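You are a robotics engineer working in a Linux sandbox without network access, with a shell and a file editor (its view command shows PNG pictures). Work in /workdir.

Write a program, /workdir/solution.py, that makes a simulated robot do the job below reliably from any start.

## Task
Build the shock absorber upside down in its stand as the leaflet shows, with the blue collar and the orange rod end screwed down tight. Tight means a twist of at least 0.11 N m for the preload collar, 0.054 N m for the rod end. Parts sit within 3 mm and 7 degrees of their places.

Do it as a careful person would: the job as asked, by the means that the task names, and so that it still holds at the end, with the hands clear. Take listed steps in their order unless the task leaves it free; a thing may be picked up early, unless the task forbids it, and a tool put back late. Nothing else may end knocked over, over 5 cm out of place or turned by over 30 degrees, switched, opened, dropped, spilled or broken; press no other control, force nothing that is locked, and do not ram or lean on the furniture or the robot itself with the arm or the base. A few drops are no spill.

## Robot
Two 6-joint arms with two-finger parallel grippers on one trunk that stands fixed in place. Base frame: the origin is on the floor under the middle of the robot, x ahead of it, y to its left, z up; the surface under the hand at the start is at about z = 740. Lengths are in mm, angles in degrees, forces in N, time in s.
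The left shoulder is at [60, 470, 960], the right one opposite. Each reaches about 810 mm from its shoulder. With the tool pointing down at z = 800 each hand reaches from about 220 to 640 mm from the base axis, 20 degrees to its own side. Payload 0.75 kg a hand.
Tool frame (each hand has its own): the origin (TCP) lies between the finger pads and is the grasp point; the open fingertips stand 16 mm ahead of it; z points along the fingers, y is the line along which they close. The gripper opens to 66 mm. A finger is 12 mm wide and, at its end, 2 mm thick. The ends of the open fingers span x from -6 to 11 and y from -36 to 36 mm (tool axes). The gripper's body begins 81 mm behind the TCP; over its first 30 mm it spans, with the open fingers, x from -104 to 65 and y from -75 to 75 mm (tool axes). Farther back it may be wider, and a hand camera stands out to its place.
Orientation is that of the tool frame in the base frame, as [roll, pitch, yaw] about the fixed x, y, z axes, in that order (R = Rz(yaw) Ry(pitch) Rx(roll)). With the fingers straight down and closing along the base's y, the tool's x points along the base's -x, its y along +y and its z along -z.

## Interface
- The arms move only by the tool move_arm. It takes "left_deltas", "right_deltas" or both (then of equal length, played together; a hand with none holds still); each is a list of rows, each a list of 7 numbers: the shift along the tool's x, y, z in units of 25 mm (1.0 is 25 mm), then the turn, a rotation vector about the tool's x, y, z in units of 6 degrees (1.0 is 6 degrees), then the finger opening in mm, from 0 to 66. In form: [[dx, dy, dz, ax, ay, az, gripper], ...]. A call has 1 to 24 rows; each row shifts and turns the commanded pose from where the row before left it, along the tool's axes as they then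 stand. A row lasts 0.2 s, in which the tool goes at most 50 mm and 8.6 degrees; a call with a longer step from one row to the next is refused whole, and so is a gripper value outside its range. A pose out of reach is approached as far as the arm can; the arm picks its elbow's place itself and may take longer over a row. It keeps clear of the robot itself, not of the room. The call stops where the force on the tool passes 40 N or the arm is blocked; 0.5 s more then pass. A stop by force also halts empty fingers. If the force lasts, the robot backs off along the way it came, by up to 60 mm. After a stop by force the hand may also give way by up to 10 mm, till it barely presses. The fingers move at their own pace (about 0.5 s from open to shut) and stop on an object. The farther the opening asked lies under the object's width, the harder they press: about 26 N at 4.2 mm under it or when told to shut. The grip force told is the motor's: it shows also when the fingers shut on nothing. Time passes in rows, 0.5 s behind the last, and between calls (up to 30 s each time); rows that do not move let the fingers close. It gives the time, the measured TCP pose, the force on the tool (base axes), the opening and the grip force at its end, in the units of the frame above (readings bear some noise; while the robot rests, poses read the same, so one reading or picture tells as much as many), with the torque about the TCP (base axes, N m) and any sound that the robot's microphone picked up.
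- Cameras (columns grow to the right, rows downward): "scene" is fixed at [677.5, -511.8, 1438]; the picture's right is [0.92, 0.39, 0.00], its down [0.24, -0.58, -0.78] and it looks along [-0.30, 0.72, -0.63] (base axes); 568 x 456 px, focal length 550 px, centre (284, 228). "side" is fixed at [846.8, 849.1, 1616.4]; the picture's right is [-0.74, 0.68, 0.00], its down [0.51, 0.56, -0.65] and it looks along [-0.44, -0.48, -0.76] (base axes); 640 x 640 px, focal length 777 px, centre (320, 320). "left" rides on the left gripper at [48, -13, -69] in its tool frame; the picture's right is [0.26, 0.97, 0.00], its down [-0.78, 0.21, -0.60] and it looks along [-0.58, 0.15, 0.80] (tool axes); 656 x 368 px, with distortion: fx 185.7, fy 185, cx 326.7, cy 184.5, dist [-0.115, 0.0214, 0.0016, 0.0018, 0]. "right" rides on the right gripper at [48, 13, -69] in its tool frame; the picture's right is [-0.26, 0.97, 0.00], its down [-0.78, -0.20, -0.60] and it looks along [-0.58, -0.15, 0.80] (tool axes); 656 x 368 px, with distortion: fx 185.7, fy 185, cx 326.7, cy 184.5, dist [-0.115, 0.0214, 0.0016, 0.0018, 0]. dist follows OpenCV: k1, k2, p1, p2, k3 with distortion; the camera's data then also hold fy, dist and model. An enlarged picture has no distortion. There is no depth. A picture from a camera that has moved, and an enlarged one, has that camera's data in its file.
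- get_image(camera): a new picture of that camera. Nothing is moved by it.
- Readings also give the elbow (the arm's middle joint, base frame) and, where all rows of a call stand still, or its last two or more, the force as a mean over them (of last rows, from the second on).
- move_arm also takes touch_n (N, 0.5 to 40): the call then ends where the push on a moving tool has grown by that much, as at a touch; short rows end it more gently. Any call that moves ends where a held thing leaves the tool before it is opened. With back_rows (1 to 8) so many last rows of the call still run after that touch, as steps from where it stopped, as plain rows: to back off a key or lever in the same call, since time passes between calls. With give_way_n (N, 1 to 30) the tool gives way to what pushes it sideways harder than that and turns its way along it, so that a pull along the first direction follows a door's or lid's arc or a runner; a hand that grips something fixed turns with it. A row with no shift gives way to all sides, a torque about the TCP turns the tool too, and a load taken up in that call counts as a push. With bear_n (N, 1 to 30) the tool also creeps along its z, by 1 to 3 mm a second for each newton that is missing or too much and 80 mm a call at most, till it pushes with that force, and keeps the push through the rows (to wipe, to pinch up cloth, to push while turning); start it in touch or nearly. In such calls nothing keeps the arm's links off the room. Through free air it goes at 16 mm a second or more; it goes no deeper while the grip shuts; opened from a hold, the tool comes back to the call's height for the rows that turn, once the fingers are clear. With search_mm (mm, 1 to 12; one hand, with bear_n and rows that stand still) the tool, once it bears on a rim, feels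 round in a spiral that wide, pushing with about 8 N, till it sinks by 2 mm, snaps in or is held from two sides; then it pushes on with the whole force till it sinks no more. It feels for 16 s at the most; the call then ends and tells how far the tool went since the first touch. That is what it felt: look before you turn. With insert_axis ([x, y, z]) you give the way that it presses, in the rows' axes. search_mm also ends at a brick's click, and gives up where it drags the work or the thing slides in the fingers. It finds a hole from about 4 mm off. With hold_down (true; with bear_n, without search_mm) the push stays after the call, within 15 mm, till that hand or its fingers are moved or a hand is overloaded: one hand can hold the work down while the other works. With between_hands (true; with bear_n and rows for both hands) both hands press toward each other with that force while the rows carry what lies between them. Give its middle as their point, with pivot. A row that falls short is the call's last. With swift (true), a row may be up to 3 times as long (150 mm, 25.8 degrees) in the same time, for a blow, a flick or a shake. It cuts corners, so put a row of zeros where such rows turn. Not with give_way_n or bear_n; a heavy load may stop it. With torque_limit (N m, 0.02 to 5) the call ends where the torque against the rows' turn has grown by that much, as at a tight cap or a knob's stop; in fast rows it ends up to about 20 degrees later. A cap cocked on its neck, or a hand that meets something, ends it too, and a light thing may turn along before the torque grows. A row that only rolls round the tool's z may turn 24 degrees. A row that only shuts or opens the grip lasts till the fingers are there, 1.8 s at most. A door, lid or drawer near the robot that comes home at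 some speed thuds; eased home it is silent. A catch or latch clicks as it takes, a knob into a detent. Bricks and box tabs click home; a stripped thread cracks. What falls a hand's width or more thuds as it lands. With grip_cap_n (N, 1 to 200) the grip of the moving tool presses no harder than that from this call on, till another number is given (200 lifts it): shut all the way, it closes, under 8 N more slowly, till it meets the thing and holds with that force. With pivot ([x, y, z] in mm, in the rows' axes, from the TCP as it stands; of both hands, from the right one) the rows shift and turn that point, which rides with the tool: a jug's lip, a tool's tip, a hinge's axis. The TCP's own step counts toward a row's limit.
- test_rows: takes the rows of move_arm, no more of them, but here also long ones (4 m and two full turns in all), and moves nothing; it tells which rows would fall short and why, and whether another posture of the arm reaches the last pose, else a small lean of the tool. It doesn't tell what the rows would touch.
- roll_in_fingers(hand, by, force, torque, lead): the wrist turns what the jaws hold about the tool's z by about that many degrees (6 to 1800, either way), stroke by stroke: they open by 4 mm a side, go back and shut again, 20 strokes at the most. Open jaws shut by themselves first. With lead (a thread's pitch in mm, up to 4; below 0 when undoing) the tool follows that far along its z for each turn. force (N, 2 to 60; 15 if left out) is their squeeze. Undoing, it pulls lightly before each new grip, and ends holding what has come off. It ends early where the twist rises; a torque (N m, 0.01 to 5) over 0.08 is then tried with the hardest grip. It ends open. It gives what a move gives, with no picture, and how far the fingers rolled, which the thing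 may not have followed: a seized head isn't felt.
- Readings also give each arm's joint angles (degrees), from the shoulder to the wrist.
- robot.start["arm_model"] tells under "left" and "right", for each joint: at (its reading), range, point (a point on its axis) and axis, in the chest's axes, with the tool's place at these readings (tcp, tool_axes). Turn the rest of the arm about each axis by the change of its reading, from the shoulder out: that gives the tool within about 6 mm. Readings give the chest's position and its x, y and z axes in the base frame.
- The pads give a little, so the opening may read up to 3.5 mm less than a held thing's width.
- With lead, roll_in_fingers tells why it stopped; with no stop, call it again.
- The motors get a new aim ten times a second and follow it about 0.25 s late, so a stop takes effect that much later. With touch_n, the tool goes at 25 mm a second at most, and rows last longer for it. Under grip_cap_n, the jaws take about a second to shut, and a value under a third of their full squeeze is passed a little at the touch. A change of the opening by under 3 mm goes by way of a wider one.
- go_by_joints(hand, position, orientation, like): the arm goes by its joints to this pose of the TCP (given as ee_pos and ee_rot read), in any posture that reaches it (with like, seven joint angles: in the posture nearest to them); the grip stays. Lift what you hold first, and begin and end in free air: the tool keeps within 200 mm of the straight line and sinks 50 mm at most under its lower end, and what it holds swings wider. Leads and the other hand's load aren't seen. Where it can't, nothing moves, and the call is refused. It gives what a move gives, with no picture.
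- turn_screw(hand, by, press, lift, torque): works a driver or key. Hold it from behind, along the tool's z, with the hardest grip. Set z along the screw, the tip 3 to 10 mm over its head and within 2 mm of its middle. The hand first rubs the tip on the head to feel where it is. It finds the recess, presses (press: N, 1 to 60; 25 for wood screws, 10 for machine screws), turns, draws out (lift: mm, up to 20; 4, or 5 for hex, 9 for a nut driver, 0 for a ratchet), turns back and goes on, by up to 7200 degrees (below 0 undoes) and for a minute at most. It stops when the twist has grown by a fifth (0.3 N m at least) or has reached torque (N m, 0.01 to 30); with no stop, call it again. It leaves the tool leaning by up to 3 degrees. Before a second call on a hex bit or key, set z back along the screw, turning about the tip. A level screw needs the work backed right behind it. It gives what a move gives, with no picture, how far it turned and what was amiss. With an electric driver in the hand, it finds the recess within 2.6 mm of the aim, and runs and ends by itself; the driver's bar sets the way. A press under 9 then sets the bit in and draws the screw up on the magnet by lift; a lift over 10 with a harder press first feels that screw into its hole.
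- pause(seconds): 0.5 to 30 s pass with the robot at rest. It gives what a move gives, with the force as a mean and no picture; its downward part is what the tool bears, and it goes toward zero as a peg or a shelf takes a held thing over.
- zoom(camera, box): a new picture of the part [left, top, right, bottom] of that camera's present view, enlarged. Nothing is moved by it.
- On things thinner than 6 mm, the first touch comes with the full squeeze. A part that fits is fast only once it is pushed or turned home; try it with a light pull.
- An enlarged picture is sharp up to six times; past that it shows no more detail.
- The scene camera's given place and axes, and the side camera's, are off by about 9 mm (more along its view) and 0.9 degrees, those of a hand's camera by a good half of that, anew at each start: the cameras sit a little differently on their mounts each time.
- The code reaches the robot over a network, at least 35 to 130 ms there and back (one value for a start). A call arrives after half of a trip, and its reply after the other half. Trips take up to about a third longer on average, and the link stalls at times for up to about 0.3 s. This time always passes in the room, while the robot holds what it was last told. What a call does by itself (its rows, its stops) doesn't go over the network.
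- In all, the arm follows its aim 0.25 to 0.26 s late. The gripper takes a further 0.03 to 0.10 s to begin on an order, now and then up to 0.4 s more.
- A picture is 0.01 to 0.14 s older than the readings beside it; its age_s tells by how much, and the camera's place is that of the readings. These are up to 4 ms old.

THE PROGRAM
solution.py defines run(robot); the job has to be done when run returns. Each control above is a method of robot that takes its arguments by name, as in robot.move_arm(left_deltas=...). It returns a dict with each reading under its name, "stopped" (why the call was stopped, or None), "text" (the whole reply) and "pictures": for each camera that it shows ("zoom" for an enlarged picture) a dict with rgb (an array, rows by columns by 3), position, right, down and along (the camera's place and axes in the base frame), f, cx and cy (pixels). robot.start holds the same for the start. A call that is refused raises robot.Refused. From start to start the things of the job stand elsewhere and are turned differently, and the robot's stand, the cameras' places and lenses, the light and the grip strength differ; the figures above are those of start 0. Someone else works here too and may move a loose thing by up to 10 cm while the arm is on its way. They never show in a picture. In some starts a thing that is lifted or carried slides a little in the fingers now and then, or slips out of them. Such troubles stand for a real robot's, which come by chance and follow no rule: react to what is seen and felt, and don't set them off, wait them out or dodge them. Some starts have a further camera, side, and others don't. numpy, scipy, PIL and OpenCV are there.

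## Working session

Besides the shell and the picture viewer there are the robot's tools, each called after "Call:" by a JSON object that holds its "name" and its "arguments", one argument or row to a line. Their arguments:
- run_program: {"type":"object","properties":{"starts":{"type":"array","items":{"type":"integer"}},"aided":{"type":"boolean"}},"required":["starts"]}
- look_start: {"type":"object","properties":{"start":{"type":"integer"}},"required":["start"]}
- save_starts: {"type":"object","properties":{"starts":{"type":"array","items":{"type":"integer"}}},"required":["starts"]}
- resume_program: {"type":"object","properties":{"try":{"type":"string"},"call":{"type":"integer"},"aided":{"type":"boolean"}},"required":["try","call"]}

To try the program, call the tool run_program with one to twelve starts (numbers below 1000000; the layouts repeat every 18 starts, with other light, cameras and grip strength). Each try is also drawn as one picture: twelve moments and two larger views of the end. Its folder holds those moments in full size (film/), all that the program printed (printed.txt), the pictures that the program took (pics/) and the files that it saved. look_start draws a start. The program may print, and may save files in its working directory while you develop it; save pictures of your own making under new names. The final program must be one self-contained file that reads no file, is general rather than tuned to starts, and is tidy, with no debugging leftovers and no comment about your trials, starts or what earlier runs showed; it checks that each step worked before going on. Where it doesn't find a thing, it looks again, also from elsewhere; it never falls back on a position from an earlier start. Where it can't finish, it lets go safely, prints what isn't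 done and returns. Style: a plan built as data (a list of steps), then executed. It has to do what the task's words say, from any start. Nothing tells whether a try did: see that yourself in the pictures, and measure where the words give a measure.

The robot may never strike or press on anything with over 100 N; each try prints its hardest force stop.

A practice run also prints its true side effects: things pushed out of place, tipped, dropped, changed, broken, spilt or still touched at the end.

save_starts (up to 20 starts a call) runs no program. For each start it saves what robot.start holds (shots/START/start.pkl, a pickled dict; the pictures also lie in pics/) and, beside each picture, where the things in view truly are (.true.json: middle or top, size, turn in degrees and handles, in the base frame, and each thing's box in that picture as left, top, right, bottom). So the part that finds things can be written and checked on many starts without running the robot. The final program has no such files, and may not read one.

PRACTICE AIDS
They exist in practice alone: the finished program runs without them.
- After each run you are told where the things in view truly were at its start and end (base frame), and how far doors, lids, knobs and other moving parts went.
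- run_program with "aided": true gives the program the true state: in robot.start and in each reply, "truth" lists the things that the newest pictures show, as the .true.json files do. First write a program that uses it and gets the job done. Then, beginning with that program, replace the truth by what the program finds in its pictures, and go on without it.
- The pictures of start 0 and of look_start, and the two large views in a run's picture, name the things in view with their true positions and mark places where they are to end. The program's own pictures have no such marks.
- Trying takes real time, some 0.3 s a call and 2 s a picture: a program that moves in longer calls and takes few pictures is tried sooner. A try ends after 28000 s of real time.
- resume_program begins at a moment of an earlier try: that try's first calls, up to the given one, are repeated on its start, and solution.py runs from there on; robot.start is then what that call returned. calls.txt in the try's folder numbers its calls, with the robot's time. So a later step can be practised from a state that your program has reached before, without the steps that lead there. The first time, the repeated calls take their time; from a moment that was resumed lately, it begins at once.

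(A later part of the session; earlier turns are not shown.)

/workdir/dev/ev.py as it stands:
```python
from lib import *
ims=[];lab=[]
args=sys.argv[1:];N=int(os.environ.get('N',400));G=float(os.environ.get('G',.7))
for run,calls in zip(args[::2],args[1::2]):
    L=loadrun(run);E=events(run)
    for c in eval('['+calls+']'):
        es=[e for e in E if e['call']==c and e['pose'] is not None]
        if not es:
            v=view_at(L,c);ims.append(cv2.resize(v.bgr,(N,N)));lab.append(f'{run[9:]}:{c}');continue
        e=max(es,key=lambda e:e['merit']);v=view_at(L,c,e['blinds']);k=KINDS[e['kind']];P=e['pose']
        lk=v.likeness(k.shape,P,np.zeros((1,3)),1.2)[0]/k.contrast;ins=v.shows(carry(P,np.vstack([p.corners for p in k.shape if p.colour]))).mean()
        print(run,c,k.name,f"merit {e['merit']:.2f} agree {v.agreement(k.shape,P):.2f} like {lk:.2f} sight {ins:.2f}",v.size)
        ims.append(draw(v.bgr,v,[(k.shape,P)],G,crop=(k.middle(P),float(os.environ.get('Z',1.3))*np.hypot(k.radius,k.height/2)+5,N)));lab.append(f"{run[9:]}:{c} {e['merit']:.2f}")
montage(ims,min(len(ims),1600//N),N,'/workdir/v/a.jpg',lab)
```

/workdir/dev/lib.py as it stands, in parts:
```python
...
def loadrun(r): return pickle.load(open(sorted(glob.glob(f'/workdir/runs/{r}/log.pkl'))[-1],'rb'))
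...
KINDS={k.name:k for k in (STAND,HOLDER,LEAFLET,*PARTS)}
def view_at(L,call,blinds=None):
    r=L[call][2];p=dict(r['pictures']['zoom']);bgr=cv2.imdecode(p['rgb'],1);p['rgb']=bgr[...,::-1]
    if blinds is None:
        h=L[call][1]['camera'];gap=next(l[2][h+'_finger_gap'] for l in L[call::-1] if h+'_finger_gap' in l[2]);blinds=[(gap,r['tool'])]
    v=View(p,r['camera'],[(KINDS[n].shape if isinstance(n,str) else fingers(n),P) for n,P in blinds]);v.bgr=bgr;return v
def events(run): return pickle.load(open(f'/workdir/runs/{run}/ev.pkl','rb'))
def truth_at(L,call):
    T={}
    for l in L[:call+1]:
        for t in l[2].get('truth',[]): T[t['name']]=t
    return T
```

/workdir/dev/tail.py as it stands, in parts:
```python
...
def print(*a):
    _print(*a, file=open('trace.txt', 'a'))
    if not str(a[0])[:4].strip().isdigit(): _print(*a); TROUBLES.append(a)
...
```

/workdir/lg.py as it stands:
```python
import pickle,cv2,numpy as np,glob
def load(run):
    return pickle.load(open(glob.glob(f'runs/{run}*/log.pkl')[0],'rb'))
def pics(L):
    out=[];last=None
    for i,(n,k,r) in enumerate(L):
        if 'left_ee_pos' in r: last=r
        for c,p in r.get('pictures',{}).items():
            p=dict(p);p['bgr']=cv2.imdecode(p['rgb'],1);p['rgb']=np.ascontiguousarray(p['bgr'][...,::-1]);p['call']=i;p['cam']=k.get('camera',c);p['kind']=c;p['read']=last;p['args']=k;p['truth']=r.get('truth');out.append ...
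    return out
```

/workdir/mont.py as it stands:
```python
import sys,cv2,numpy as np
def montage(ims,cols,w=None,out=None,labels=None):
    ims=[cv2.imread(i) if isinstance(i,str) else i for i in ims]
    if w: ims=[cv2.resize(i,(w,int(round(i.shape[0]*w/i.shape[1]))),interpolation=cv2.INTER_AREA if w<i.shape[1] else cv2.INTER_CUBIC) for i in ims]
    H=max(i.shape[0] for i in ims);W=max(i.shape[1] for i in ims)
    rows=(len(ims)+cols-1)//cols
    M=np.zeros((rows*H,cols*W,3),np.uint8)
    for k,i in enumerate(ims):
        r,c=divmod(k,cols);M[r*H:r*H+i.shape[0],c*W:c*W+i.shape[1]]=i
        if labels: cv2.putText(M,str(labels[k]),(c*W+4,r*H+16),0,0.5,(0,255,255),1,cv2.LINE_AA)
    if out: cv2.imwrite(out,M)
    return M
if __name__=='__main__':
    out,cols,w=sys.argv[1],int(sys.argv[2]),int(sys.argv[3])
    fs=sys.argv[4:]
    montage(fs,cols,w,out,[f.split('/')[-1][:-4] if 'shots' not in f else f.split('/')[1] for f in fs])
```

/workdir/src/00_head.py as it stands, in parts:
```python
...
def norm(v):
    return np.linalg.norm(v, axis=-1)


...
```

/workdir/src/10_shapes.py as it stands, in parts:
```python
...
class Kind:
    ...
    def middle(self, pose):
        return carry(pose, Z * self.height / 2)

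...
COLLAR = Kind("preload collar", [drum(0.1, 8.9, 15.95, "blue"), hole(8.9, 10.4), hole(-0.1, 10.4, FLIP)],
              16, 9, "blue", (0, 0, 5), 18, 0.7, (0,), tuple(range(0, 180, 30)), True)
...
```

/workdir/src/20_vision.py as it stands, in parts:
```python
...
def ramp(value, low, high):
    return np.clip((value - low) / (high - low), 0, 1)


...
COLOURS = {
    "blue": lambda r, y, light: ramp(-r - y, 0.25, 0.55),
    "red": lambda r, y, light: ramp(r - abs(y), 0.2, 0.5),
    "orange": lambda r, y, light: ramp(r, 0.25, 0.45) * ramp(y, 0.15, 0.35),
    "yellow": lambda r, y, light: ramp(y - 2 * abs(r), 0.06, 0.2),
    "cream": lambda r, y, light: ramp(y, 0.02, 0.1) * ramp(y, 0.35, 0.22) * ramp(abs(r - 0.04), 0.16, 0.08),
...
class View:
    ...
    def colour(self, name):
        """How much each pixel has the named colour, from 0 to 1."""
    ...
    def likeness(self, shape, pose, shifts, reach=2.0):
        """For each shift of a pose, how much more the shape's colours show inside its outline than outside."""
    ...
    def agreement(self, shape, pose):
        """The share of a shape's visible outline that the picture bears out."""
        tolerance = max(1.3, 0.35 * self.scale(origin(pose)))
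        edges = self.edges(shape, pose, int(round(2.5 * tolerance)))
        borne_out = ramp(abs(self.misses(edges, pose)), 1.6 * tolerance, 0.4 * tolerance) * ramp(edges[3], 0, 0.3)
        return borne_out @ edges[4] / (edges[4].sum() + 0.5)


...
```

```bash
cd /workdir; cat src/20_vision.py
```

```text
# ------------------------------------------------------------------ vision

def ramp(value, low, high):
    return np.clip((value - low) / (high - low), 0, 1)


def sample(image, pixels):
    return cv2.remap(image, pixels.astype(np.float32), None, cv2.INTER_LINEAR, borderMode=cv2.BORDER_REPLICATE)


# Colours by log(red / green), log(green / blue) and lightness, all against the table's.
COLOURS = {
    "blue": lambda r, y, light: ramp(-r - y, 0.25, 0.55),
    "red": lambda r, y, light: ramp(r - abs(y), 0.2, 0.5),
    "orange": lambda r, y, light: ramp(r, 0.25, 0.45) * ramp(y, 0.15, 0.35),
    "yellow": lambda r, y, light: ramp(y - 2 * abs(r), 0.06, 0.2),
    "cream": lambda r, y, light: ramp(y, 0.02, 0.1) * ramp(y, 0.35, 0.22) * ramp(abs(r - 0.04), 0.16, 0.08),
    "bench": lambda r, y, light: ramp(light, 0.4, 0.55) * ramp(abs(r) + abs(y), 0.3, 0.2),
    "dark": lambda r, y, light: ramp(-np.log(light), 0, 2) * ramp(abs(r + y), 0.6, 0.3),
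    "grey": lambda r, y, light: ramp(-np.log(light), 0, 2) * ramp(abs(r + y), 0.6, 0.3) * ramp(light, 0.25, 0.4),
}


class View:
    """An enlarged picture, with its camera's pose and the blinds (shape, pose) that hide part of it."""

    def __init__(self, picture, camera, blinds=()):
        self.camera = camera
        self.blinds = list(blinds)
        self.focal = picture["f"]
        self.centre = np.array([picture["cx"], picture["cy"]]) - 0.5
        rgb = picture["rgb"].astype(np.float32) + 6
        self.size = np.array(rgb.shape[1::-1])
        soft = cv2.GaussianBlur(rgb, (0, 0), 1.2)
        white = self._white(soft[::4, ::4].reshape(-1, 3))
        self.plain = cv2.GaussianBlur(rgb, (0, 0), 0.8) / white
        self.tones = np.sqrt(self.plain)
        red, green, blue = np.moveaxis(np.log(soft / white), 2, 0)
        self._hues = red - green, green - blue, (soft / white).mean(2)
        self._colours = {}

    @staticmethod
    def _white(pixels):
        """The colour of the table, taken from the light and nearly grey pixels."""
        tint = pixels.max(1) / pixels.min(1)
        grey = pixels[tint <= max(1.3, np.percentile(tint, 20))]
        light = grey.mean(1)
        level = np.percentile(light, 80)
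        plain = grey[(light > 0.6 * level) & (grey.max(1) < 252)]
        cast = np.median(unit(plain if len(plain) > 50 else grey), 0)
        return (cast / cast.mean() * level).astype(np.float32)

    def behind(self, blinds):
        """The same view with further blinds."""
        view = copy(self)
        view.blinds = self.blinds + list(blinds)
        return view

    def colour(self, name):
        """How much each pixel has the named colour, from 0 to 1."""
        if name not in self._colours:
            image = COLOURS[name](*self._hues).astype(np.float32)
            if name == "yellow":  # close the gaps between the spring's coils
                width = int(self.focal / 60) * 2 + 1
                disc = cv2.getStructuringElement(cv2.MORPH_ELLIPSE, (width, width))
                image = cv2.morphologyEx(image, cv2.MORPH_CLOSE, disc)
            self._colours[name] = image
        return self._colours[name]

    def project(self, points):
        local = (points - origin(self.camera)) @ self.camera[:3, :3]
        return local[..., :2] / np.maximum(local[..., 2:], 1) * self.focal + self.centre

    def scale(self, point):
        """Pixels per mm at a point."""
        return self.focal / max((point - origin(self.camera)) @ axis_of(self.camera), 30)

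    def point(self, pixels, height):
        """The points at this height that the pixels show."""
        flat = (pixels - self.centre) / self.focal
        rays = flat @ self.camera[:3, :2].T + axis_of(self.camera)
        return origin(self.camera) + rays * (height - origin(self.camera)[2]) / np.minimum(rays[..., 2:], -1e-3)

    def patches(self, colour, radius, height):
        """The points at this height where a patch of a colour shows, the clearest first."""
        small = cv2.resize(self.colour(colour), None, fx=0.25, fy=0.25, interpolation=cv2.INTER_AREA)
        size = radius * self.scale(self.point(self.size / 2, height)) / 4
        peaks = cv2.GaussianBlur(small, (0, 0), 0.65 * size) - cv2.GaussianBlur(small, (0, 0), 1.4 * size)
        rows, columns = np.nonzero((peaks == maximum_filter(peaks, int(size) + 3)) & (peaks > 0.05))
        order = np.argsort(-peaks[rows, columns])
        points = self.point(np.c_[columns, rows][order] * 4 + 1.5, height)
        return points[self.shows(points)]

    def shows(self, points):
        pixels = self.project(points)
        seen = ((pixels > 3) & (pixels < self.size - 4)).all(1)
        for shape, pose in self.blinds:
            back = inverse(pose)
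            local, eye = carry(back, points), carry(back, origin(self.camera))
            rays = unit(local - eye)
            for piece in shape:
                near = seen & ((rays @ (piece.middle - eye)) ** 2 > norm(piece.middle - eye) ** 2 - piece.span ** 2)
                if near.any():
                    seen[near] = ~piece.hides(local[near], eye, 0.4)
        return seen

    def outline(self, shape, pose, spacing=3.0):
        """For each piece, samples of its visible outline: own points, pixels and outward normals."""
        eye = carry(inverse(pose), origin(self.camera))
        for piece in shape:
            ends = piece.outline(eye)
            if not len(ends):
                continue
            span = np.diff(self.project(carry(pose, ends)), axis=1)[:, 0]
            total = np.r_[0, np.cumsum(np.minimum(norm(span), 1000))]
            at = np.arange(spacing / 2, total[-1], spacing)
            k = np.searchsorted(total, at) - 1
            share = ((at - total[k]) / np.diff(total)[k])[:, None]
            points = ends[k, 0] * (1 - share) + ends[k, 1] * share
            seen = self.shows(carry(pose, points))
            for other in shape:
                if other is not piece:
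                    seen &= ~other.hides(points, eye)
            if seen.any():
                pixels = self.project(carry(pose, points[seen]))
                normals = unit(span[k[seen], ::-1]) * [1, -1]
                outward = ((pixels - self.project(carry(pose, piece.middle))) * normals).sum(1)
                yield piece, points[seen], pixels, normals * np.sign(outward)[:, None]

    def likeness(self, shape, pose, shifts, reach=2.0):
        """For each shift of a pose, how much more the shape's colours show inside its outline than outside."""
        total, count = np.zeros(len(shifts)), 6
        scale = self.scale(origin(pose))
        for piece, points, _, normals in self.outline(shape, pose, max(3.0, scale * reach / 2)):
            if piece.colour:
                pixels = self.project(carry(pose, points) + shifts[:, None])
                for step in np.array([-1.5, -1.0, -0.5, 0.5, 1.0, 1.5]) * reach * scale:
                    total -= np.sign(step) * sample(self.colour(piece.colour), pixels + step * normals).sum(1) / 3
                count += len(points)
        return total / count

    def boldness(self, shape, pose, shifts):
        """For each shift of a pose, the share of the shape's outline across which the picture changes."""
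        _, points, _, normals = zip(*self.outline(shape, pose, 6.0), (None, np.zeros((1, 3)), None, np.zeros((1, 2))))
        pixels = self.project(carry(pose, np.vstack(points)) + shifts[:, None])
        across = np.vstack(normals) * 0.5 * self.scale(origin(pose))
        steps = [norm(sample(self.tones, pixels + step) - sample(self.tones, pixels - step))
                 for step in (across, across[:, ::-1] * [1, -1])]
        return ramp(steps[0] - steps[1], 0, 0.2).mean(1)

    def edges(self, shape, pose, window):
        """Seek the picture's edge across each sample of a shape's outline.

        Gives the samples in the shape's frame, and for each its normal in the
        picture, the edge's pixel, how clear that edge is, and its say in a
        vote, in which a small piece counts for more than its length.
        """
        steps = np.arange(-window - 2, window + 3)
        found = [(np.zeros((0, 3)), np.zeros((0, 2)), np.zeros((0, 2)), np.zeros(0), np.zeros(0))]
        for piece, points, pixels, normals in self.outline(shape, pose):
            lines = pixels[:, None] + steps[:, None] * normals[:, None]
            along = normals[:, None, ::-1] * [1, -1]

            def slope(image):
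                profile = sum(sample(image, lines + side * along) for side in (-1, 0, 1))
                return (profile[:, :-2] - profile[:, 2:]) / 3

            contrast, clarity = norm(slope(self.plain)), norm(slope(self.tones))
            fading = slope(self.colour(piece.colour)) if piece.colour else np.zeros(clarity.shape)
            contrast, clarity = (np.hypot(each, 0.15 * np.maximum(fading, 0)) for each in (contrast, clarity))
            appeal = (np.minimum(clarity, 0.15) + 0.1 * clarity) * (1 + np.clip(6 * fading, -0.7, 2))
            peak = (contrast[:, 1:-1] >= contrast[:, :-2]) & (contrast[:, 1:-1] >= contrast[:, 2:])
            best = np.argmax(peak * appeal[:, 1:-1] * np.exp(-0.5 * (steps[2:-2] / window) ** 2), 1)
            rows = np.arange(len(best))
            a, b, c = (contrast[rows, best + i] for i in range(3))
            offset = steps[best + 2] + 0.5 * np.clip((a - c) / (a - 2 * b + c - 1e-9), -1, 1)
            weights = peak[rows, best] * ramp(clarity[rows, best + 1], 0.02, 0.08)
            say = np.full(len(points), (len(points) + 10) ** -0.5)
            found.append((points, normals, pixels + offset[:, None] * normals, weights, say))
        return [np.concatenate(column) for column in zip(*found)]

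    def misses(self, edges, pose):
        """By how many pixels the samples of a shape at pose miss their edges."""
        points, normals, pixels = edges[:3]
        return ((self.project(carry(pose, points)) - pixels) * normals).sum(1)

    def agreement(self, shape, pose):
        """The share of a shape's visible outline that the picture bears out."""
        tolerance = max(1.3, 0.35 * self.scale(origin(pose)))
        edges = self.edges(shape, pose, int(round(2.5 * tolerance)))
        borne_out = ramp(abs(self.misses(edges, pose)), 1.6 * tolerance, 0.4 * tolerance) * ramp(edges[3], 0, 0.3)
        return borne_out @ edges[4] / (edges[4].sum() + 0.5)


def softened(misses, scale):
    """Residuals under a Cauchy loss."""
    return np.sign(misses) * np.sqrt(np.log1p((misses / scale) ** 2))


def fit(sights, pose, spread, about, slack=2.0):
    """Fit a pose to sights (view, shape), starting up to slack mm off.

    spread tells how far pose may be off, along and around the axes of the frame about.
    """
    rest = inverse(about) @ pose

    def moved(x):
        step = np.eye(4)
        step[:3, 3] = (x * spread)[:3]
        step[:3, :3] = cv2.Rodrigues(np.radians(x * spread)[3:])[0]
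        return about @ step @ rest

    def residuals(x):
        now = moved(x)
        return np.concatenate([x] + [0.6 * edges[3] * softened(view.misses(edges, now), 0.2 * window)
                                     for view, edges, window in matches])

    x = np.zeros(6)
    for stage in np.linspace(1, 0, 6):
        matches = []
        for view, shape in sights:
            window = int(round(2.4 * max(1.5, slack * view.scale(origin(pose)) / 2.4) ** stage))
            matches.append((view, view.edges(shape, moved(x), window), window))
        x = least_squares(residuals, x, method="lm", max_nfev=60).x
    return moved(x)


def grid(*ranges):
    return np.array(list(product(*ranges)), float)


def ranked(findings):
    """Pairs of a score and a pose, the best first."""
    return sorted(findings, key=lambda finding: -finding[0])


def on_bench(point):
    return 150 < point[0] < 680 and abs(point[1]) < 700


def merit(view, kind, pose):
    """From 0 to 1, how surely a picture shows a thing at this pose."""
    likeness = view.likeness(kind.shape, pose, np.zeros((1, 3)), 1.2)[0] / kind.contrast
    return view.agreement(kind.shape, pose) * ramp(likeness, 0.1, 0.85)


def spot(view, kind, allowed=on_bench):
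    """The best (merit, pose) for a thing that rests on the bench, anywhere in a picture."""
    reach = np.clip(kind.radius / 5, 1.5, 3.0)
    shifts = grid(range(-4, 5), range(-4, 5), [0]) * reach
    guesses = []
    for patch in [p for p in view.patches(kind.colour, kind.patch_radius, TABLE + kind.patch[2]) if allowed(p)][:7]:
        tried = []
        for pose in kind.attitudes():
            middle = carry(pose, kind.patch)
            pose = shift(view.point(view.project(patch), TABLE + 2 + middle[2]) - middle) @ pose
            likeness = view.likeness(kind.shape, pose, shifts, reach)
            tried.append((likeness.max() / kind.contrast, shift(shifts[likeness.argmax()]) @ pose))
        guesses += [(min(likeness, 1) - 0.05 * rank, pose) for rank, (likeness, pose) in enumerate(ranked(tried))]
    guesses = ranked(guesses)
    likely = [pose for likeness, pose in guesses[:6] if likeness > max(0.25, 0.55 * guesses[0][0])]
    tilt = 12 if kind.may_lean() else 3
    sure, pose = refine(view, kind, likely, np.array([8, 8, 4, tilt, tilt, 10]), 1.5 * reach)
    coloured = np.vstack([piece.corners for piece in kind.shape if piece.colour])
    return sure and sure * ramp(view.shows(carry(pose, coloured)).mean(), 0.2, 0.7), pose


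def refine(view, kind, guesses, spread, slack=2.0, shifts=np.zeros((1, 3)), axes=np.eye(4)):
    """The best (merit, pose) to be had from these guesses, each first shifted to where its colours are."""
    found = [(0.0, None)]
    for pose in guesses:
        likeness = view.likeness(kind.shape, pose, shifts) / kind.contrast - 0.003 * norm(shifts)
        pose = shift(shifts[likeness.argmax()]) @ pose
        about = shift(kind.middle(pose) - origin(axes)) @ axes
        pose = fit([(view, kind.shape)], pose, spread, about, slack)
        found.append((merit(view, kind, pose), pose))
    return ranked(found)[0]
```

```bash
cd /workdir/dev; export OMP_NUM_THREADS=1 OPENBLAS_NUM_THREADS=1; awk '$1>=187 && $1<=300' ../runs/028_start110/trace.txt | grep -v "travel\|see stand\|see holder" | grep -v "recognise [crsb]" | cut -c1-200 | head -50; python ev.py 028_start110 128,132,182,185,187,210,211,253
```

```text
 187       see preload collar 0.24 [527.  -53.  779.9] y-5.4 t18.5 | err [-8.   5.  -2.1] y-68 t19
 187       see preload collar 0.24 [527.  -53.  779.9] y-5.4 t18.8 | err [-8.   5.  -2.1] y-68 t19
 187       in hand [ 1.6  0.  14.8] axis [28.7  0. ] gap 30.1
 187   set_down preload collar
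 192       see preload collar 0.72 [330.9  40.7 776.6] y120.2 t4.3 | err [-8.1  2.7 -3.4] y60 t5
 192       see preload collar 0.72 [330.9  40.7 776.6] y120.2 t4.5 | err [-8.1  2.7 -3.4] y60 t5
 192       in hand [ 0.2 -0.1 17.3] axis [32.1  0. ] gap 29.9
 198       lower to 739.5 True (0.9,0.5,9.4|2) (1.8,1.9,6.6|2) (0.1,1.3,3.7|2) (0.8,2.2,0.6|3) (-1.2,0.3,-1.1|3)
 200     grasp preload collar 3.6 left direct=True lean 10 q [-61. -35.  72.  12.  49. -69.]
 207       see preload collar 0.86 [331.6  40.4 743.9] y6.4 t179.8 | err [-6.4  2.4 -0.1] y60 t0
 207     grasp preload collar 3.4 left direct=True lean 10 q [-61. -35.  72.  12.  49. -70.]
 210       see preload collar 0.30 [331.1  40.4 744.1] y-11.1 t179.6 | err [-6.9  2.4  0.1] y60 t0
 211     recognise preload collar False [331.6  40.4 744.5] y31.3 t0.0 | err [-6.4  2.4  0.5] y60 t0
 215       see preload collar 0.23 [474.4 189.9 785.6] y114.3 t0.0 | err [136.4 151.9  41.6] y60 t0
 218       see preload collar 0.20 [475.  190.5 784.7] y114.2 t0.1 | err [137.  152.5  40.7] y60 t0
 222       see preload collar 0.13 [476.4 188.6 785.9] y114.2 t0.2 | err [138.4 150.6  41.9] y60 t0
 244     recognise preload collar True [331.9  40.5 744.5] y125.2 t0.0 | err [-6.1  2.5  0.5] y60 t0
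 244     grasp preload collar 3.6 left direct=True lean 15 q [-63. -35.  73.  19.  48. -81.]
 250       see preload collar 0.83 [331.2  40.1 744.1] y-8.1 t179.7 | err [-6.8  2.1  0.1] y60 t0
 250     grasp preload collar 3.5 left direct=True lean 10 q [-61. -35.  71.  12.  50. -71.]
 253       see preload collar 0.28 [331.   40.3 744.3] y-108.5 t0.3 | err [-7.   2.3  0.3] y60 t0
 254     recognise preload collar False [331.2  40.1 744.5] y-102.3 t0.0 | err [-6.8  2.1  0.5] y60 t0
 258       see preload collar 0.15 [475.  190.7 787.5] y114.3 t0.0 | err [137.  152.7  43.5] y60 t0
 261       see preload collar 0.20 [474.4 190.5 786.9] y114.3 t0.1 | err [136.4 152.5  42.9] y60 t0
 265       see preload collar 0.13 [476.1 188.3 789.5] y114.3 t0.3 | err [138.1 150.3  45.5] y60 t0
 287     recognise preload collar True [331.2  40.4 744.5] y81.0 t0.0 | err [-6.8  2.4  0.5] y60 t0
 287     grasp preload collar 3.6 left direct=True lean 15 q [-63. -35.  73.  19.  48. -81.]
 293       see preload collar 0.84 [331.5  40.3 744. ] y0.4 t179.7 | err [-6.5  2.3  0. ] y60 t0
 293     grasp preload collar 3.5 left direct=True lean 10 q [-61. -35.  71.  12.  50. -71.]
 296       see preload collar 0.31 [331.   40.1 744.3] y-10.7 t179.6 | err [-7.   2.1  0.3] y60 t0
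 297     recognise preload collar False [331.5  40.3 744.5] y-117.4 t0.0 | err [-6.5  2.3  0.5] y60 t0
028_start110 128 preload collar merit 0.79 agree 0.79 like 1.03 sight 1.00 [656 373]
028_start110 132 preload collar merit 0.29 agree 0.72 like 0.40 sight 1.00 [656 373]
028_start110 182 preload collar merit 0.41 agree 0.69 like 0.54 sight 1.00 [656 373]
028_start110 185 preload collar merit 0.20 agree 0.69 like 0.31 sight 0.79 [656 373]
028_start110 187 preload collar merit 0.24 agree 0.71 like 0.35 sight 0.79 [656 373]
028_start110 210 preload collar merit 0.30 agree 0.83 like 0.36 sight 1.00 [656 373]
028_start110 253 preload collar merit 0.28 agree 0.81 like 0.35 sight 1.00 [656 373]
```

View /workdir/v/a.jpg

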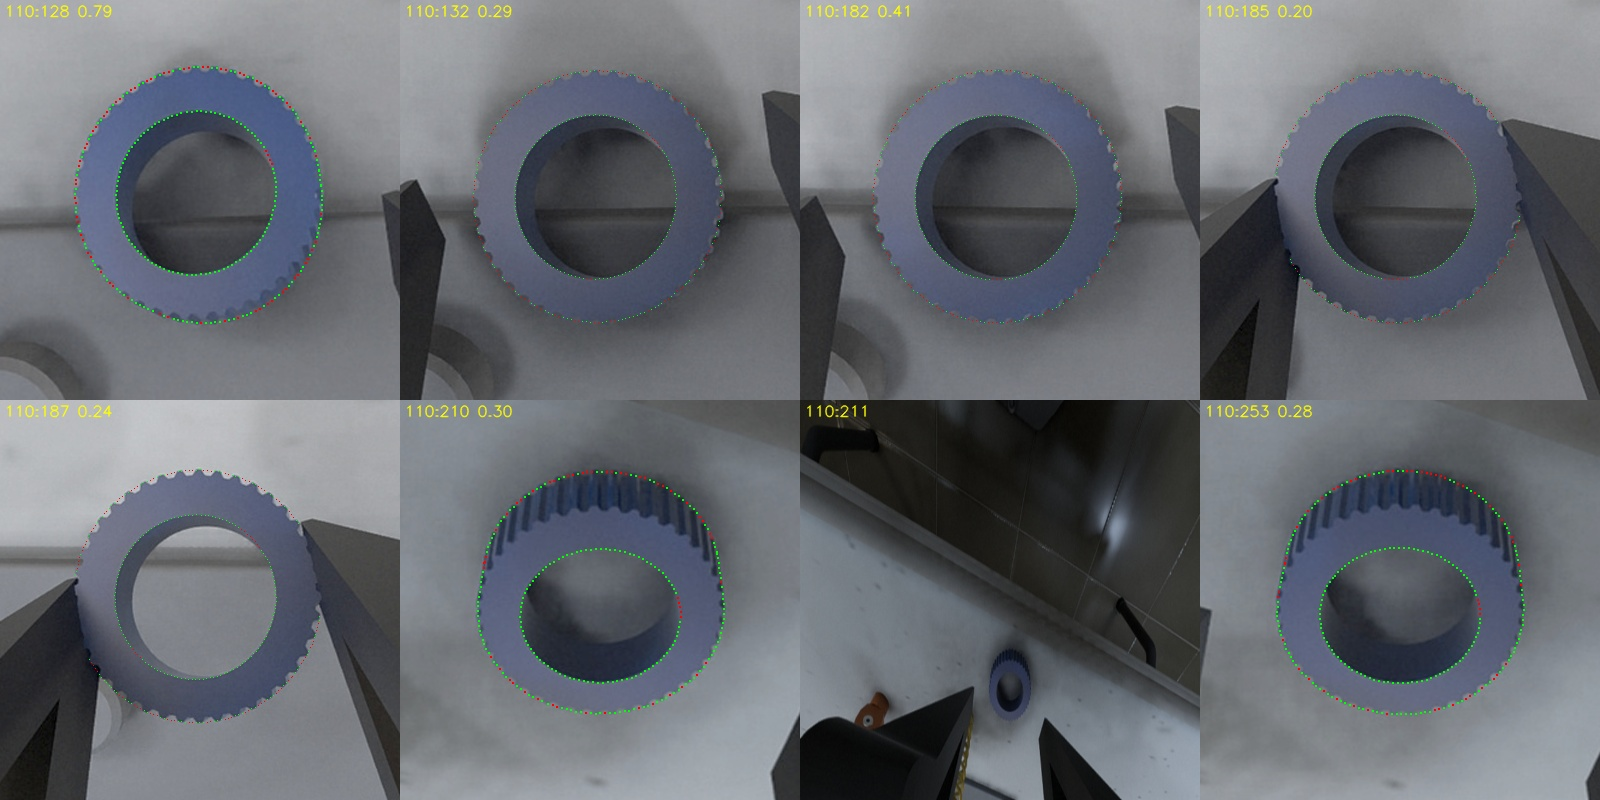

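```bash
cd /workdir/dev; cat lib.py; cat ../src/10_shapes.py
```

```text
import glob,sys,pickle,time,os
sys.path.insert(0,'/workdir')
for _f in sorted(glob.glob('/workdir/src/*.py')): exec(compile(open(_f).read(),_f,'exec'))
from lg import pics
from mont import montage
np.set_printoptions(precision=2,suppress=True,linewidth=200)
def loadrun(r): return pickle.load(open(sorted(glob.glob(f'/workdir/runs/{r}/log.pkl'))[-1],'rb'))
def draw(bgr,view,items,gamma=.6,k=1,crop=None):
    im=(255*(bgr/255.)**gamma).astype(np.uint8)
    o=np.zeros(2)
    if crop is not None:
        c,h,n=crop;u=view.project(c);h=h*view.scale(c);k=n/(2*h);o=u+.5-h
        im=cv2.warpAffine(im,np.array([[k,0,(.5-o[0])*k-.5],[0,k,(.5-o[1])*k-.5]]),(n,n),flags=cv2.INTER_CUBIC)
    else: im=cv2.resize(im,None,fx=k,fy=k,interpolation=cv2.INTER_CUBIC)
    for shape,pose in items:
        tol=max(1.3,.25*view.scale(origin(pose)));e=view.edges(shape,pose,int(round(2.5*tol)));m=view.misses(e,pose)
        for u,mm,w in zip(view.project(carry(pose,e[0])),m,e[3]):
            x,y=((u+.5-o)*k).astype(int)
            if x>=0 and y>=0: im[y:y+1+(k>1.5),x:x+1+(k>1.5)]=(0,255,0) if abs(mm)<tol and w>.2 else (0,0,255)
    return im
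def vec(T): return np.r_[origin(T),rotation_vector(T)]
def mk(x): return shift(x[:3])@turn(np.array(x[3:6]))
def nominal(start,h): return inverse(read_pose(start,h))@camera_pose(start['pictures'][h])
NAMES={'stand':'shock stand','holder':'shock parts holder','body':'shock body','collar':'preload collar','bump stop':'bump stop','spring':'coil spring','seat':'spring seat','rod end':'rod end'}
def survey_views(starts=(54,55,56,57,59,62,64,65,67),hands=('left',)):
    C=pickle.load(open('/workdir/dev/cams.pkl','rb'))
    for s in starts:
        L=loadrun(f'023_start{s}')
        for h in hands:
            K=Linkage(L[0][2],h);M,x,n=C[s][h]
            for p in pics(L):
                if p['kind']=='zoom' and p['cam']==h:
                    T=K.pose(K.angles(read_pose(p['read'],h))+x);p['v']=View(p,T@M,[(fingers(p['read'][h+'_finger_gap']),T)]);p['T']=C[s]['T'];p['s']=s;p['tool']=T;yield p
def close_views(S):
    M,x=pickle.load(open('/workdir/dev/cal.pkl','rb'))[30];K=Linkage(loadrun('005_start30')[0][2],'left')
    for r,c in S.items():
        for p in pics(loadrun(f'{r:03d}_start30')):
            if p['call'] in c and p['kind']=='zoom':
                T=K.pose(K.angles(read_pose(p['read'],'left'))+x);p['v']=View(p,T@M,[(fingers(p['read']['left_finger_gap']),T)]);p['T']={t['name']:t for t in p['truth']};p['s']=r;p['tool']=T;yield p
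def true_pose(p,n):
    t=p['T'].get(NAMES[n])
    return None if t is None else shift(np.array(t['centre'])-Z*t['size'][2]/2)@turn(Z,t['yaw'])
def bary(sh,pts):
    C=np.vstack([p.corners for p in sh]);o=np.cumsum([0]+[len(p.corners) for p in sh]);E=np.vstack([p.edges+k for k,p in zip(o,sh)]);a,b=C[E[:,0]],C[E[:,1]]
    t=np.clip(((pts[:,None]-a)*(b-a)).sum(2)/(((b-a)**2).sum(1)+1e-12),0,1);d=norm(a+t[...,None]*(b-a)-pts[:,None]);k=d.argmin(1);return E[k],t[np.arange(len(k)),k][:,None]
def fit_shape(make,f0,fs,obs,slacks=(2,1.5,1,.7,.5,.4,.4)):
    """obs: list of [view,pose,spread]; returns params, poses"""
    f0=np.array(f0,float);f=f0.copy();X_=np.zeros((len(obs),6));n=len(f)
    pose=lambda i,x:obs[i][1]@mk(x*obs[i][2])
    for sl in slacks:
        sh=make(f);C0=np.vstack([p.corners for p in sh]);dC=np.array([(np.vstack([p.corners for p in make(f+.01*e)])-C0)/.01 for e in np.eye(n)]);fb=f.copy()
        O=[]
        for i,(v,P,sp) in enumerate(obs):
            w=int(max(2,round(sl*v.scale(origin(P)))));e=v.edges(sh,pose(i,X_[i]),w);O.append((e,w,*bary(sh,e[0])))
        for it in range(5):
            N=n+6*len(obs);H=np.diag(np.r_[1/np.array(fs,float)**2*np.ones(n),np.ones(N-n)]);g=H@np.r_[f-f0,X_.ravel()]
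            for i,(e,w,E,t) in enumerate(O):
                def r(y):
                    C=C0+np.tensordot(y[:n]-fb,dC,1);return obs[i][0].misses([C[E[:,0]]*(1-t)+C[E[:,1]]*t,*e[1:]],pose(i,y[n:]))
                y=np.r_[f,X_[i]];r0=r(y);J=np.array([(r(y+1e-3*d)-r0)/1e-3 for d in np.eye(n+6)]).T;W=.36*e[3]**2/((.2*w)**2+r0**2);ix=np.r_[0:n,n+6*i:n+6*i+6]
                H[np.ix_(ix,ix)]+=J.T@(W[:,None]*J);g[ix]+=J.T@(W*r0)
            d=-np.linalg.solve(H,g);f=f+d[:n];X_+=d[n:].reshape(-1,6)
    return f,[pose(i,X_[i]) for i in range(len(obs))]
KINDS={k.name:k for k in (STAND,HOLDER,LEAFLET,*PARTS)}
def view_at(L,call,blinds=None):
    r=L[call][2];p=dict(r['pictures']['zoom']);bgr=cv2.imdecode(p['rgb'],1);p['rgb']=bgr[...,::-1]
    if blinds is None:
        h=L[call][1]['camera'];gap=next(l[2][h+'_finger_gap'] for l in L[call::-1] if h+'_finger_gap' in l[2]);blinds=[(gap,r['tool'])]
    v=View(p,r['camera'],[(KINDS[n].shape if isinstance(n,str) else fingers(n),P) for n,P in blinds]);v.bgr=bgr;return v
def events(run): return pickle.load(open(f'/workdir/runs/{run}/ev.pkl','rb'))
def truth_at(L,call):
    T={}
    for l in L[:call+1]:
        for t in l[2].get('truth',[]): T[t['name']]=t
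    return T
# ------------------------------------------------------------------ shapes

class Piece:
    """A convex solid spanned between two rings of corners, in one colour.

    A piece without thickness is a mark on another one, such as a hole's mouth.
    """

    def __init__(self, lower, upper, colour=None):
        self.colour = colour
        self.corners = np.vstack([lower, upper])
        self.flat = np.allclose(lower, upper)
        self.middle = self.corners.mean(0)
        self.span = norm(self.corners - self.middle).max() + 1
        n = len(lower)
        this, following = np.arange(n), (np.arange(n) + 1) % n
        top = unit(np.cross(upper - upper.mean(0), upper[following] - upper.mean(0)).sum(0))
        sides = unit(np.cross(lower[following] - lower, top if self.flat else upper - lower))
        self.normals = np.vstack([sides, -top, top])
        self.offsets = (self.normals * np.vstack([lower, lower[0], upper[0]])).sum(1)
        self.edges = np.vstack([np.c_[this, following], np.c_[this, following] + n,
                                np.c_[this, this + n]])
        self.faces = np.vstack([np.c_[this, np.full(n, n)], np.c_[this, np.full(n, n + 1)],
                                np.c_[this, (this - 1) % n]])

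    def outline(self, eye):
        """The ends of the edges that bound the piece as seen from eye."""
        front = self.normals @ eye > self.offsets
        if self.flat:
            seen = (self.faces[:, 1] == len(front) - 1) & front[-1]
        else:
            seen = front[self.faces[:, 0]] != front[self.faces[:, 1]]
        return self.corners[self.edges[seen]]

    def hides(self, points, eye, margin=0.0):
        """Which points lie behind the piece, grown by margin, as seen from eye."""
        if self.flat:
            return np.zeros(len(points), bool)
        room = self.offsets + margin - points @ self.normals.T
        rate = unit(eye - points) @ self.normals.T + 1e-12
        enter = np.where(rate < 0, room / rate, 0.0).max(1)
        leave = np.where(rate > 0, room / rate, np.inf).min(1)
        return np.minimum(leave, norm(eye - points)) > np.maximum(enter, 0) + 0.05


def circle(radius, z):
    a = np.linspace(0, 2 * np.pi, 40, endpoint=False)
    return np.c_[radius * np.cos(a), radius * np.sin(a), np.full(len(a), z)]


def rectangle(length, width, z, radius=0.0):
    arc = np.linspace(0, np.pi / 2, 6 if radius else 1)
    return np.array([[sx * (length / 2 - radius) + radius * np.cos(a + k * np.pi / 2),
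                      sy * (width / 2 - radius) + radius * np.sin(a + k * np.pi / 2), z]
                     for k, (sx, sy) in enumerate([(1, 1), (-1, 1), (-1, -1), (1, -1)])
                     for a in arc])


def cone(z0, z1, r0, r1, colour=None, at=np.eye(4)):
    return Piece(carry(at, circle(r0, z0)), carry(at, circle(r1, z1)), colour)


def drum(z0, z1, radius, colour=None, at=np.eye(4)):
    return cone(z0, z1, radius, radius, colour, at)


def hole(z, radius, at=np.eye(4)):
    return drum(z, z, radius, None, at)


def slab(z0, z1, length, width, colour=None, radius=0.0, at=np.eye(4)):
    return Piece(carry(at, rectangle(length, width, z0, radius)),
                 carry(at, rectangle(length, width, z1, radius)), colour)


def tag(profile, thickness, colour):
    """A flat piece standing in the x-z plane; profile lists (z, half width) from below."""
    z, half = np.transpose(profile)
    ring = np.c_[np.r_[half, -half[::-1]], np.zeros(2 * len(z)), np.r_[z, z[::-1]]]
    return Piece(ring + Y * thickness / 2, ring - Y * thickness / 2, colour)


# A finger's cross-sections: z, middle x, half width, inner and outer face beyond half the opening.
FINGER = np.array([[-45.0, -1.56, 21.82, 5.75, 28.22], [15.81, 3.23, 4.99, -0.05, 1.66]])
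PAD_Z = 12.0                    # how far ahead of the TCP things are gripped


def fingers(gap):
    """The two fingers, in the tool's frame."""
    rings = [rectangle(2 * half, outer - inner, z) + [x, (gap + inner + outer) / 2, 0]
             for z, x, half, inner, outer in FINGER]
    return [Piece(*rings, "dark"), Piece(*(ring[::-1] * [1, -1, 1] for ring in rings), "dark")]


def gripper(gap):
    """The whole hand, in the tool's frame: fingers, their roots, rail, motor, camera and wrist."""
    roots = [slab(-75, -45, 66, 30, at=shift(Y * side * (gap / 2 + 20))) for side in (-1, 1)]
    return fingers(gap) + roots + [slab(-100, -75, 74, 154), slab(-138, -90, 76, 54, at=shift(X * -68)),
                                   slab(-100, -55, 36, 64, at=shift(X * 48)), slab(-225, -100, 70, 70)]


@dataclass(frozen=True, eq=False)
class Kind:
    """A thing of the job. Its origin is the middle of its foot, z is up when it is in its place."""

    name: str
    shape: list
    radius: float
    height: float
    colour: str                 # the patch by which it is spotted: colour, middle and radius
    patch: tuple
    patch_radius: float
    contrast: float = 0.9       # the likeness to expect of it
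    yaws: tuple = (0,)          # the ways to try it standing
    lying: tuple = ()           # the ways to try it lying
    reversible: bool = False    # whether both ends are alike
    rolls: tuple = (0,)         # the sides on which it may lie

    def corners(self):
        return np.vstack([piece.corners for piece in self.shape])

    def middle(self, pose):
        return carry(pose, Z * self.height / 2)

    def may_lean(self):
        """Whether it is flat enough to rest aslant on an edge."""
        return self.height < self.radius < 20

    def attitudes(self, aslant=False):
        """The ways in which it may rest on the plane z = 0, with its middle over the origin."""
        poses = [turn(Z, yaw) for yaw in self.yaws]
        poses += [turn(Z, yaw) @ turn(X, 90) @ turn(Z, roll) for yaw, roll in product(self.lying, self.rolls)]
        if aslant and self.may_lean():
            poses += [turn(Z, yaw) @ turn(X, 22) for yaw in range(0, 360, 45)] + [FLIP]
        return [shift(-np.r_[self.middle(pose)[:2], carry(pose, self.corners())[:, 2].min()]) @ pose
                for pose in poses]


FLIP, DOWN = turn(X, 180), turn(Y, 180)
PAGE = shift(Y * -94) @ turn(X, 62)

STAND = Kind("stand", [slab(1.5, 12.8, 95.7, 71.8, "dark", 8), slab(12.8, 12.8, 95.7, 71.8, None, 8),
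                       slab(14, 30, 30.9, 24.9, "blue"), slab(30, 30, 30.9, 24.9)],
             57, 30, "blue", (0, 0, 22), 14, 0.45, tuple(range(0, 180, 10)))
HOLDER = Kind("holder", [slab(0, 6, 176, 116, "grey", 2), slab(6, 21, 25.7, 19.5, at=shift([-50, 32.2, 0])),
                         drum(6, 14.8, 9.5, at=shift([8.4, 32.2, 0])), drum(6, 12, 1.5, at=shift([56.4, -30, 0]))],
              105, 21, "red", (-50, 32.2, 26), 10, 0.06, tuple(range(0, 360, 4)))
LEAFLET = Kind("leaflet", [slab(-3, 0, 420, 297, at=PAGE @ shift(Y * 154)),
                           slab(0.2, 0.2, 92.4, 70.6, "dark", 8, PAGE @ shift([99.8, 42.6, 0])),
                           slab(0.3, 0.3, 15.7, 8.7, "orange", 0, PAGE @ shift([99.8, 42.6, 0]))],
               230, 265, "orange", carry(PAGE, [99.8, 42.6, 0]), 7, 0.4, tuple(range(-150, -20, 10)))
BODY = Kind("shock body", [slab(0, 15.5, 14, 8, "red"), drum(15.5, 24.9, 12, "red"), drum(24.9, 65.6, 10.05),
                           cone(65.6, 70.7, 10.05, 6.55), hole(70.7, 6.55), drum(70.7, 113.6, 2),
                           cone(113.6, 115, 2, 0.7)],
            12, 115, "red", (0, 0, 18), 10, 0.45, (0, 90), tuple(range(0, 360, 15)))
COLLAR = Kind("preload collar", [drum(0.1, 8.9, 15.95, "blue"), hole(8.9, 10.4), hole(-0.1, 10.4, FLIP)],
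              16, 9, "blue", (0, 0, 5), 18, 0.7, (0,), tuple(range(0, 180, 30)), True)
BUMP_STOP = Kind("bump stop", [drum(0.7, 9.8, 7.03, "cream"), hole(9.8, 7.03), hole(10, 2.3),
                               hole(-0.7, 7.03, FLIP), hole(-0.5, 2.3, FLIP)],
                 7, 10.5, "cream", (0, 0, 5), 7, 0.6, (0,), tuple(range(0, 180, 30)), True)
SPRING = Kind("coil spring", [drum(0.85, 63.15, 12.7, "yellow"), hole(63.15, 11.1), hole(-0.85, 11.1, FLIP)],
              13, 64, "yellow", (0, 0, 34), 18, 0.55, (0,), tuple(range(0, 180, 15)), True)
SEAT = Kind("spring seat", [drum(0, 4, 9.1, "dark"), drum(4, 11.5, 14.4, "dark"), hole(11.5, 14.4), hole(11.8, 2.9),
                            hole(0, 9.1, FLIP), hole(0, 2.8, FLIP)],
            14.4, 12, "dark", (0, 0, 7), 14, 0.35, (0,), tuple(range(0, 360, 30)))
ROD_END = Kind("rod end", [drum(0, 8.5, 6, "orange"),
                           tag([(8.5, 5.8), (15, 7.8), (21, 7.9), (24, 7.05), (26.6, 4.9)], 7.7, "orange"),
                           hole(3.85, 3.4, shift(Z * 18.4) @ turn(X, 90)),
                           hole(3.85, 3.4, shift(Z * 18.4) @ turn(X, -90))],
               8, 26.6, "orange", (0, 0, 15), 9, 0.5, tuple(range(0, 180, 30)), tuple(range(0, 360, 30)),
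               rolls=(0, 90))
PARTS = (BODY, COLLAR, BUMP_STOP, SPRING, SEAT, ROD_END)


@dataclass(frozen=True)
class Handling:
    """How a thing is gripped and where it goes."""

    widths: tuple               # across its x and y where it is gripped
    hold: float                 # height over its foot at which the pads take it
    level: float                # height of its foot over the bench when it is in its place
    caught: float               # height over its place below which it can no longer fall off
    lean: int                   # how far the hand may lean while it puts the thing there
    rights: float = 0.0         # the tilt from which it safely rights itself when set down
    pad_x: float = 3.0          # where across the pads its axis goes
    thread: float = 0.0         # length of its thread
    pitch: float = 0.0
    twist: float = 0.0          # N m with which it is pulled tight, well over what the task asks
    press: float = 0.0          # N with which the stand is held down meanwhile

    def is_round(self):
        return self.widths[0] == self.widths[1]

    def grips(self, lean, shallower=0.0):
        """The tool's poses in the thing's frame, from each side on which it can be gripped."""
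        sides = np.arange(0, 360, 15 if self.is_round() else 90)
        return shift(Z * self.hold) @ turn(Z, sides) @ turn(Y, lean) @ DOWN @ shift(-self.pad() - Z * shallower)

    def winding(self):
        """The angle by which it has to be screwed."""
        return 360 * self.thread / self.pitch

    def pad(self):
        return np.array([self.pad_x, 0, PAD_Z])

    def opening(self):
        return max(self.widths) + 14

    def width(self, grip):
        return np.where(abs(grip[..., 0, 1]) > 0.7, *self.widths)


HANDLING = {
    STAND: Handling((32, 26), 23, 0, 0, 20),
    BODY: Handling((20, 20), 50, 15, 5, 60),
    COLLAR: Handling((32, 32), 5.5, 40.8, 34, 20, 30, pad_x=2.0, thread=3, pitch=1, twist=0.25, press=15),
    BUMP_STOP: Handling((14, 14), 6, 86.3, 36, 20, 20),
    SPRING: Handling((26, 26), 48, 49.5, 25, 20),
    SEAT: Handling((29, 29), 7, 109.3, 13, 20, 30),
    ROD_END: Handling((16, 8), 16.5, 122.5, 5.5, 0, 10, pad_x=0.5, thread=3, pitch=0.5, twist=0.14, press=7),
}
```

```bash
cd /workdir/dev; export OMP_NUM_THREADS=1 OPENBLAS_NUM_THREADS=1; cat > ms.py <<'EOF'
from lib import *
TN={'stand':'shock stand','holder':'shock parts holder'}
COLOURS['blue2']=lambda r,y,l: ramp(-r-y,0.08,0.35)
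COLOURS['blue3']=lambda r,y,l: ramp(-0.5*r-y,0.08,0.3)
def one(run):
    L=loadrun(run);E=events(run);out=[]
    for e in E:
        if e['pose'] is None: continue
        k=KINDS[e['kind']];P=e['pose'];c=e['call'];v=view_at(L,c,e['blinds'])
        T=truth_at(L,c);t=T.get(TN.get(k.name,k.name))
        lk=v.likeness(k.shape,P,np.zeros((1,3)),1.2)[0]/k.contrast;alt=[]
        if k is COLLAR:
            for n in('blue2','blue3'):
                w=copy(v);w._colours={'blue':v.colour(n)};alt.append(w.likeness(k.shape,P,np.zeros((1,3)),1.2)[0]/k.contrast)
        sp=e['args'][1]
        ctx='load' if 'axes' in e['kw'] else 'mounted' if sp[0]==.5 else 'cal' if sp[0]==10 else 'exam'
        out.append(dict(run=run,call=c,kind=k.name,merit=e['merit'],agree=v.agreement(k.shape,P),like=lk,alt=alt,err=k.middle(P)-t['centre'] if t else np.zeros(3),ctx=ctx))
    return out
if __name__=='__main__':
    from multiprocessing import Pool
    runs=[os.path.basename(r) for b in sys.argv[1:] for r in sorted(glob.glob(f'/workdir/runs/{b}_start*'))]
    with Pool(2) as p: R=sum(p.map(one,runs,1),[])
    pickle.dump(R,open('ms.pkl','wb'));print(len(R))
EOF
time python ms.py 025 027 028
```

```text
5501
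real	1m20.585s
user	2m35.504s
sys	0m2.996s
```

```bash
cd /workdir/dev; export OMP_NUM_THREADS=1 OPENBLAS_NUM_THREADS=1; cat > ms2.py <<'EOF'
import pickle,numpy as np
np.set_printoptions(precision=2,suppress=True,linewidth=200)
R=pickle.load(open('ms.pkl','rb'))
bias={}
for run in {r['run'] for r in R}: bias[run]=np.median([r['err'] for r in R if r['run']==run and r['merit']>.6 and r['ctx']!='cal'],0)
for r in R: r['d']=np.linalg.norm(r['err']-bias[r['run']])
if __name__=='__main__':
  for k in sorted({r['kind'] for r in R}):
    for ctx in ('exam','load','mounted'):
        G=[r for r in R if r['kind']==k and r['ctx']==ctx and r['d']<6];B=[r for r in R if r['kind']==k and r['ctx']==ctx and r['d']>12]
        if not G: continue
        q=lambda S,n,p:np.percentile([r[n] for r in S],p) if S else ''
        print(f'{k:15s}{ctx:8s} n={len(G):4d} merit',q(G,'merit',[0,1,5,50]),'agree',q(G,'agree',[0,1,5,50]),'like',q(G,'like',[0,1,5,50]),f'| bad {len(B)}','m',q(B,'merit',[50,100]),'a',q(B,'agree',[50,100]),'l',q(B,'like',[50,100]))
EOF
python ms2.py
```

```text
bump stop      exam     n= 150 merit [0.22 0.47 0.5  0.91] agree [0.47 0.48 0.51 0.9 ] like [0.39 0.91 1.15 1.46] | bad 0 m  a  l 
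bump stop      load     n= 215 merit [0.05 0.2  0.49 0.88] agree [0.31 0.45 0.49 0.87] like [0.2  0.39 0.94 1.28] | bad 0 m  a  l 
bump stop      mounted  n=  30 merit [0.71 0.71 0.73 0.81] agree [0.7  0.71 0.73 0.81] like [1.08 1.08 1.09 1.34] | bad 1 m [0.09 0.09] a [0.33 0.33] l [0.31 0.31]
coil spring    exam     n= 122 merit [0.35 0.4  0.47 0.84] agree [0.37 0.41 0.49 0.83] like [0.84 0.87 1.06 1.74] | bad 1 m [0.04 0.04] a [0.23 0.23] l [0.23 0.23]
coil spring    load     n= 174 merit [0.24 0.27 0.49 0.78] agree [0.31 0.42 0.5  0.77] like [0.44 0.63 0.95 1.43] | bad 1 m [0.59 0.59] a [0.59 0.59] l [0.84 0.84]
coil spring    mounted  n=  30 merit [0.28 0.45 0.86 0.92] agree [0.42 0.54 0.84 0.89] like [0.66 0.86 1.4  1.66] | bad 0 m  a  l 
holder         exam     n=  40 merit [0.3  0.31 0.38 0.82] agree [0.62 0.62 0.69 0.82] like [0.44 0.53 0.84 1.55] | bad 0 m  a  l 
preload collar exam     n= 197 merit [0.09 0.17 0.28 0.77] agree [0.23 0.4  0.5  0.78] like [0.27 0.35 0.4  1.01] | bad 0 m  a  l 
preload collar load     n= 239 merit [0.09 0.15 0.22 0.72] agree [0.41 0.5  0.56 0.74] like [0.24 0.28 0.34 0.86] | bad 0 m  a  l 
preload collar mounted  n= 200 merit [0.17 0.25 0.31 0.62] agree [0.53 0.53 0.57 0.7 ] like [0.32 0.39 0.47 0.78] | bad 27 m [0.18 0.29] a [0.4  0.47] l [0.47 0.57]
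rod end        exam     n= 236 merit [0.09 0.26 0.37 0.71] agree [0.16 0.3  0.48 0.71] like [0.45 0.54 0.78 1.2 ] | bad 17 m [0.3 0.5] a [0.4  0.53] l [0.67 1.35]
rod end        load     n= 284 merit [0.03 0.06 0.28 0.7 ] agree [0.12 0.26 0.36 0.7 ] like [0.16 0.34 0.56 1.11] | bad 30 m [0.31 0.46] a [0.4  0.48] l [0.69 0.91]
rod end        mounted  n= 334 merit [0.66 0.68 0.71 0.79] agree [0.67 0.68 0.7  0.79] like [0.89 0.94 1.02 1.21] | bad 0 m  a  l 
shock body     exam     n= 158 merit [0.15 0.19 0.47 0.8 ] agree [0.21 0.28 0.51 0.8 ] like [0.49 0.57 0.79 1.37] | bad 5 m [0.2  0.39] a [0.28 0.39] l [0.72 1.  ]
shock body     load     n= 284 merit [0.06 0.11 0.48 0.8 ] agree [0.21 0.32 0.56 0.8 ] like [0.22 0.34 0.72 1.08] | bad 10 m [0.18 0.4 ] a [0.27 0.4 ] l [0.73 0.97]
shock body     mounted  n=  34 merit [0.8  0.8  0.82 0.9 ] agree [0.79 0.8  0.82 0.9 ] like [1.01 1.02 1.09 1.53] | bad 0 m  a  l 
spring seat    exam     n= 127 merit [0.43 0.53 0.65 0.86] agree [0.44 0.48 0.65 0.82] like [0.84 0.87 0.96 1.29] | bad 1 m [0.02 0.02] a [0.3 0.3] l [0.15 0.15]
spring seat    load     n= 195 merit [0.37 0.51 0.64 0.75] agree [0.38 0.46 0.64 0.73] like [0.8  0.81 1.   1.46] | bad 0 m  a  l 
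spring seat    mounted  n=  29 merit [0.78 0.8  0.87 0.92] agree [0.79 0.79 0.8  0.91] like [0.75 0.77 0.85 1.13] | bad 3 m [0.02 0.03] a [0.3  0.35] l [0.16 0.16]
stand          exam     n=1585 merit [0.29 0.54 0.66 0.89] agree [0.66 0.73 0.8  0.92] like [0.41 0.55 0.65 0.85] | bad 0 m  a  l 
```

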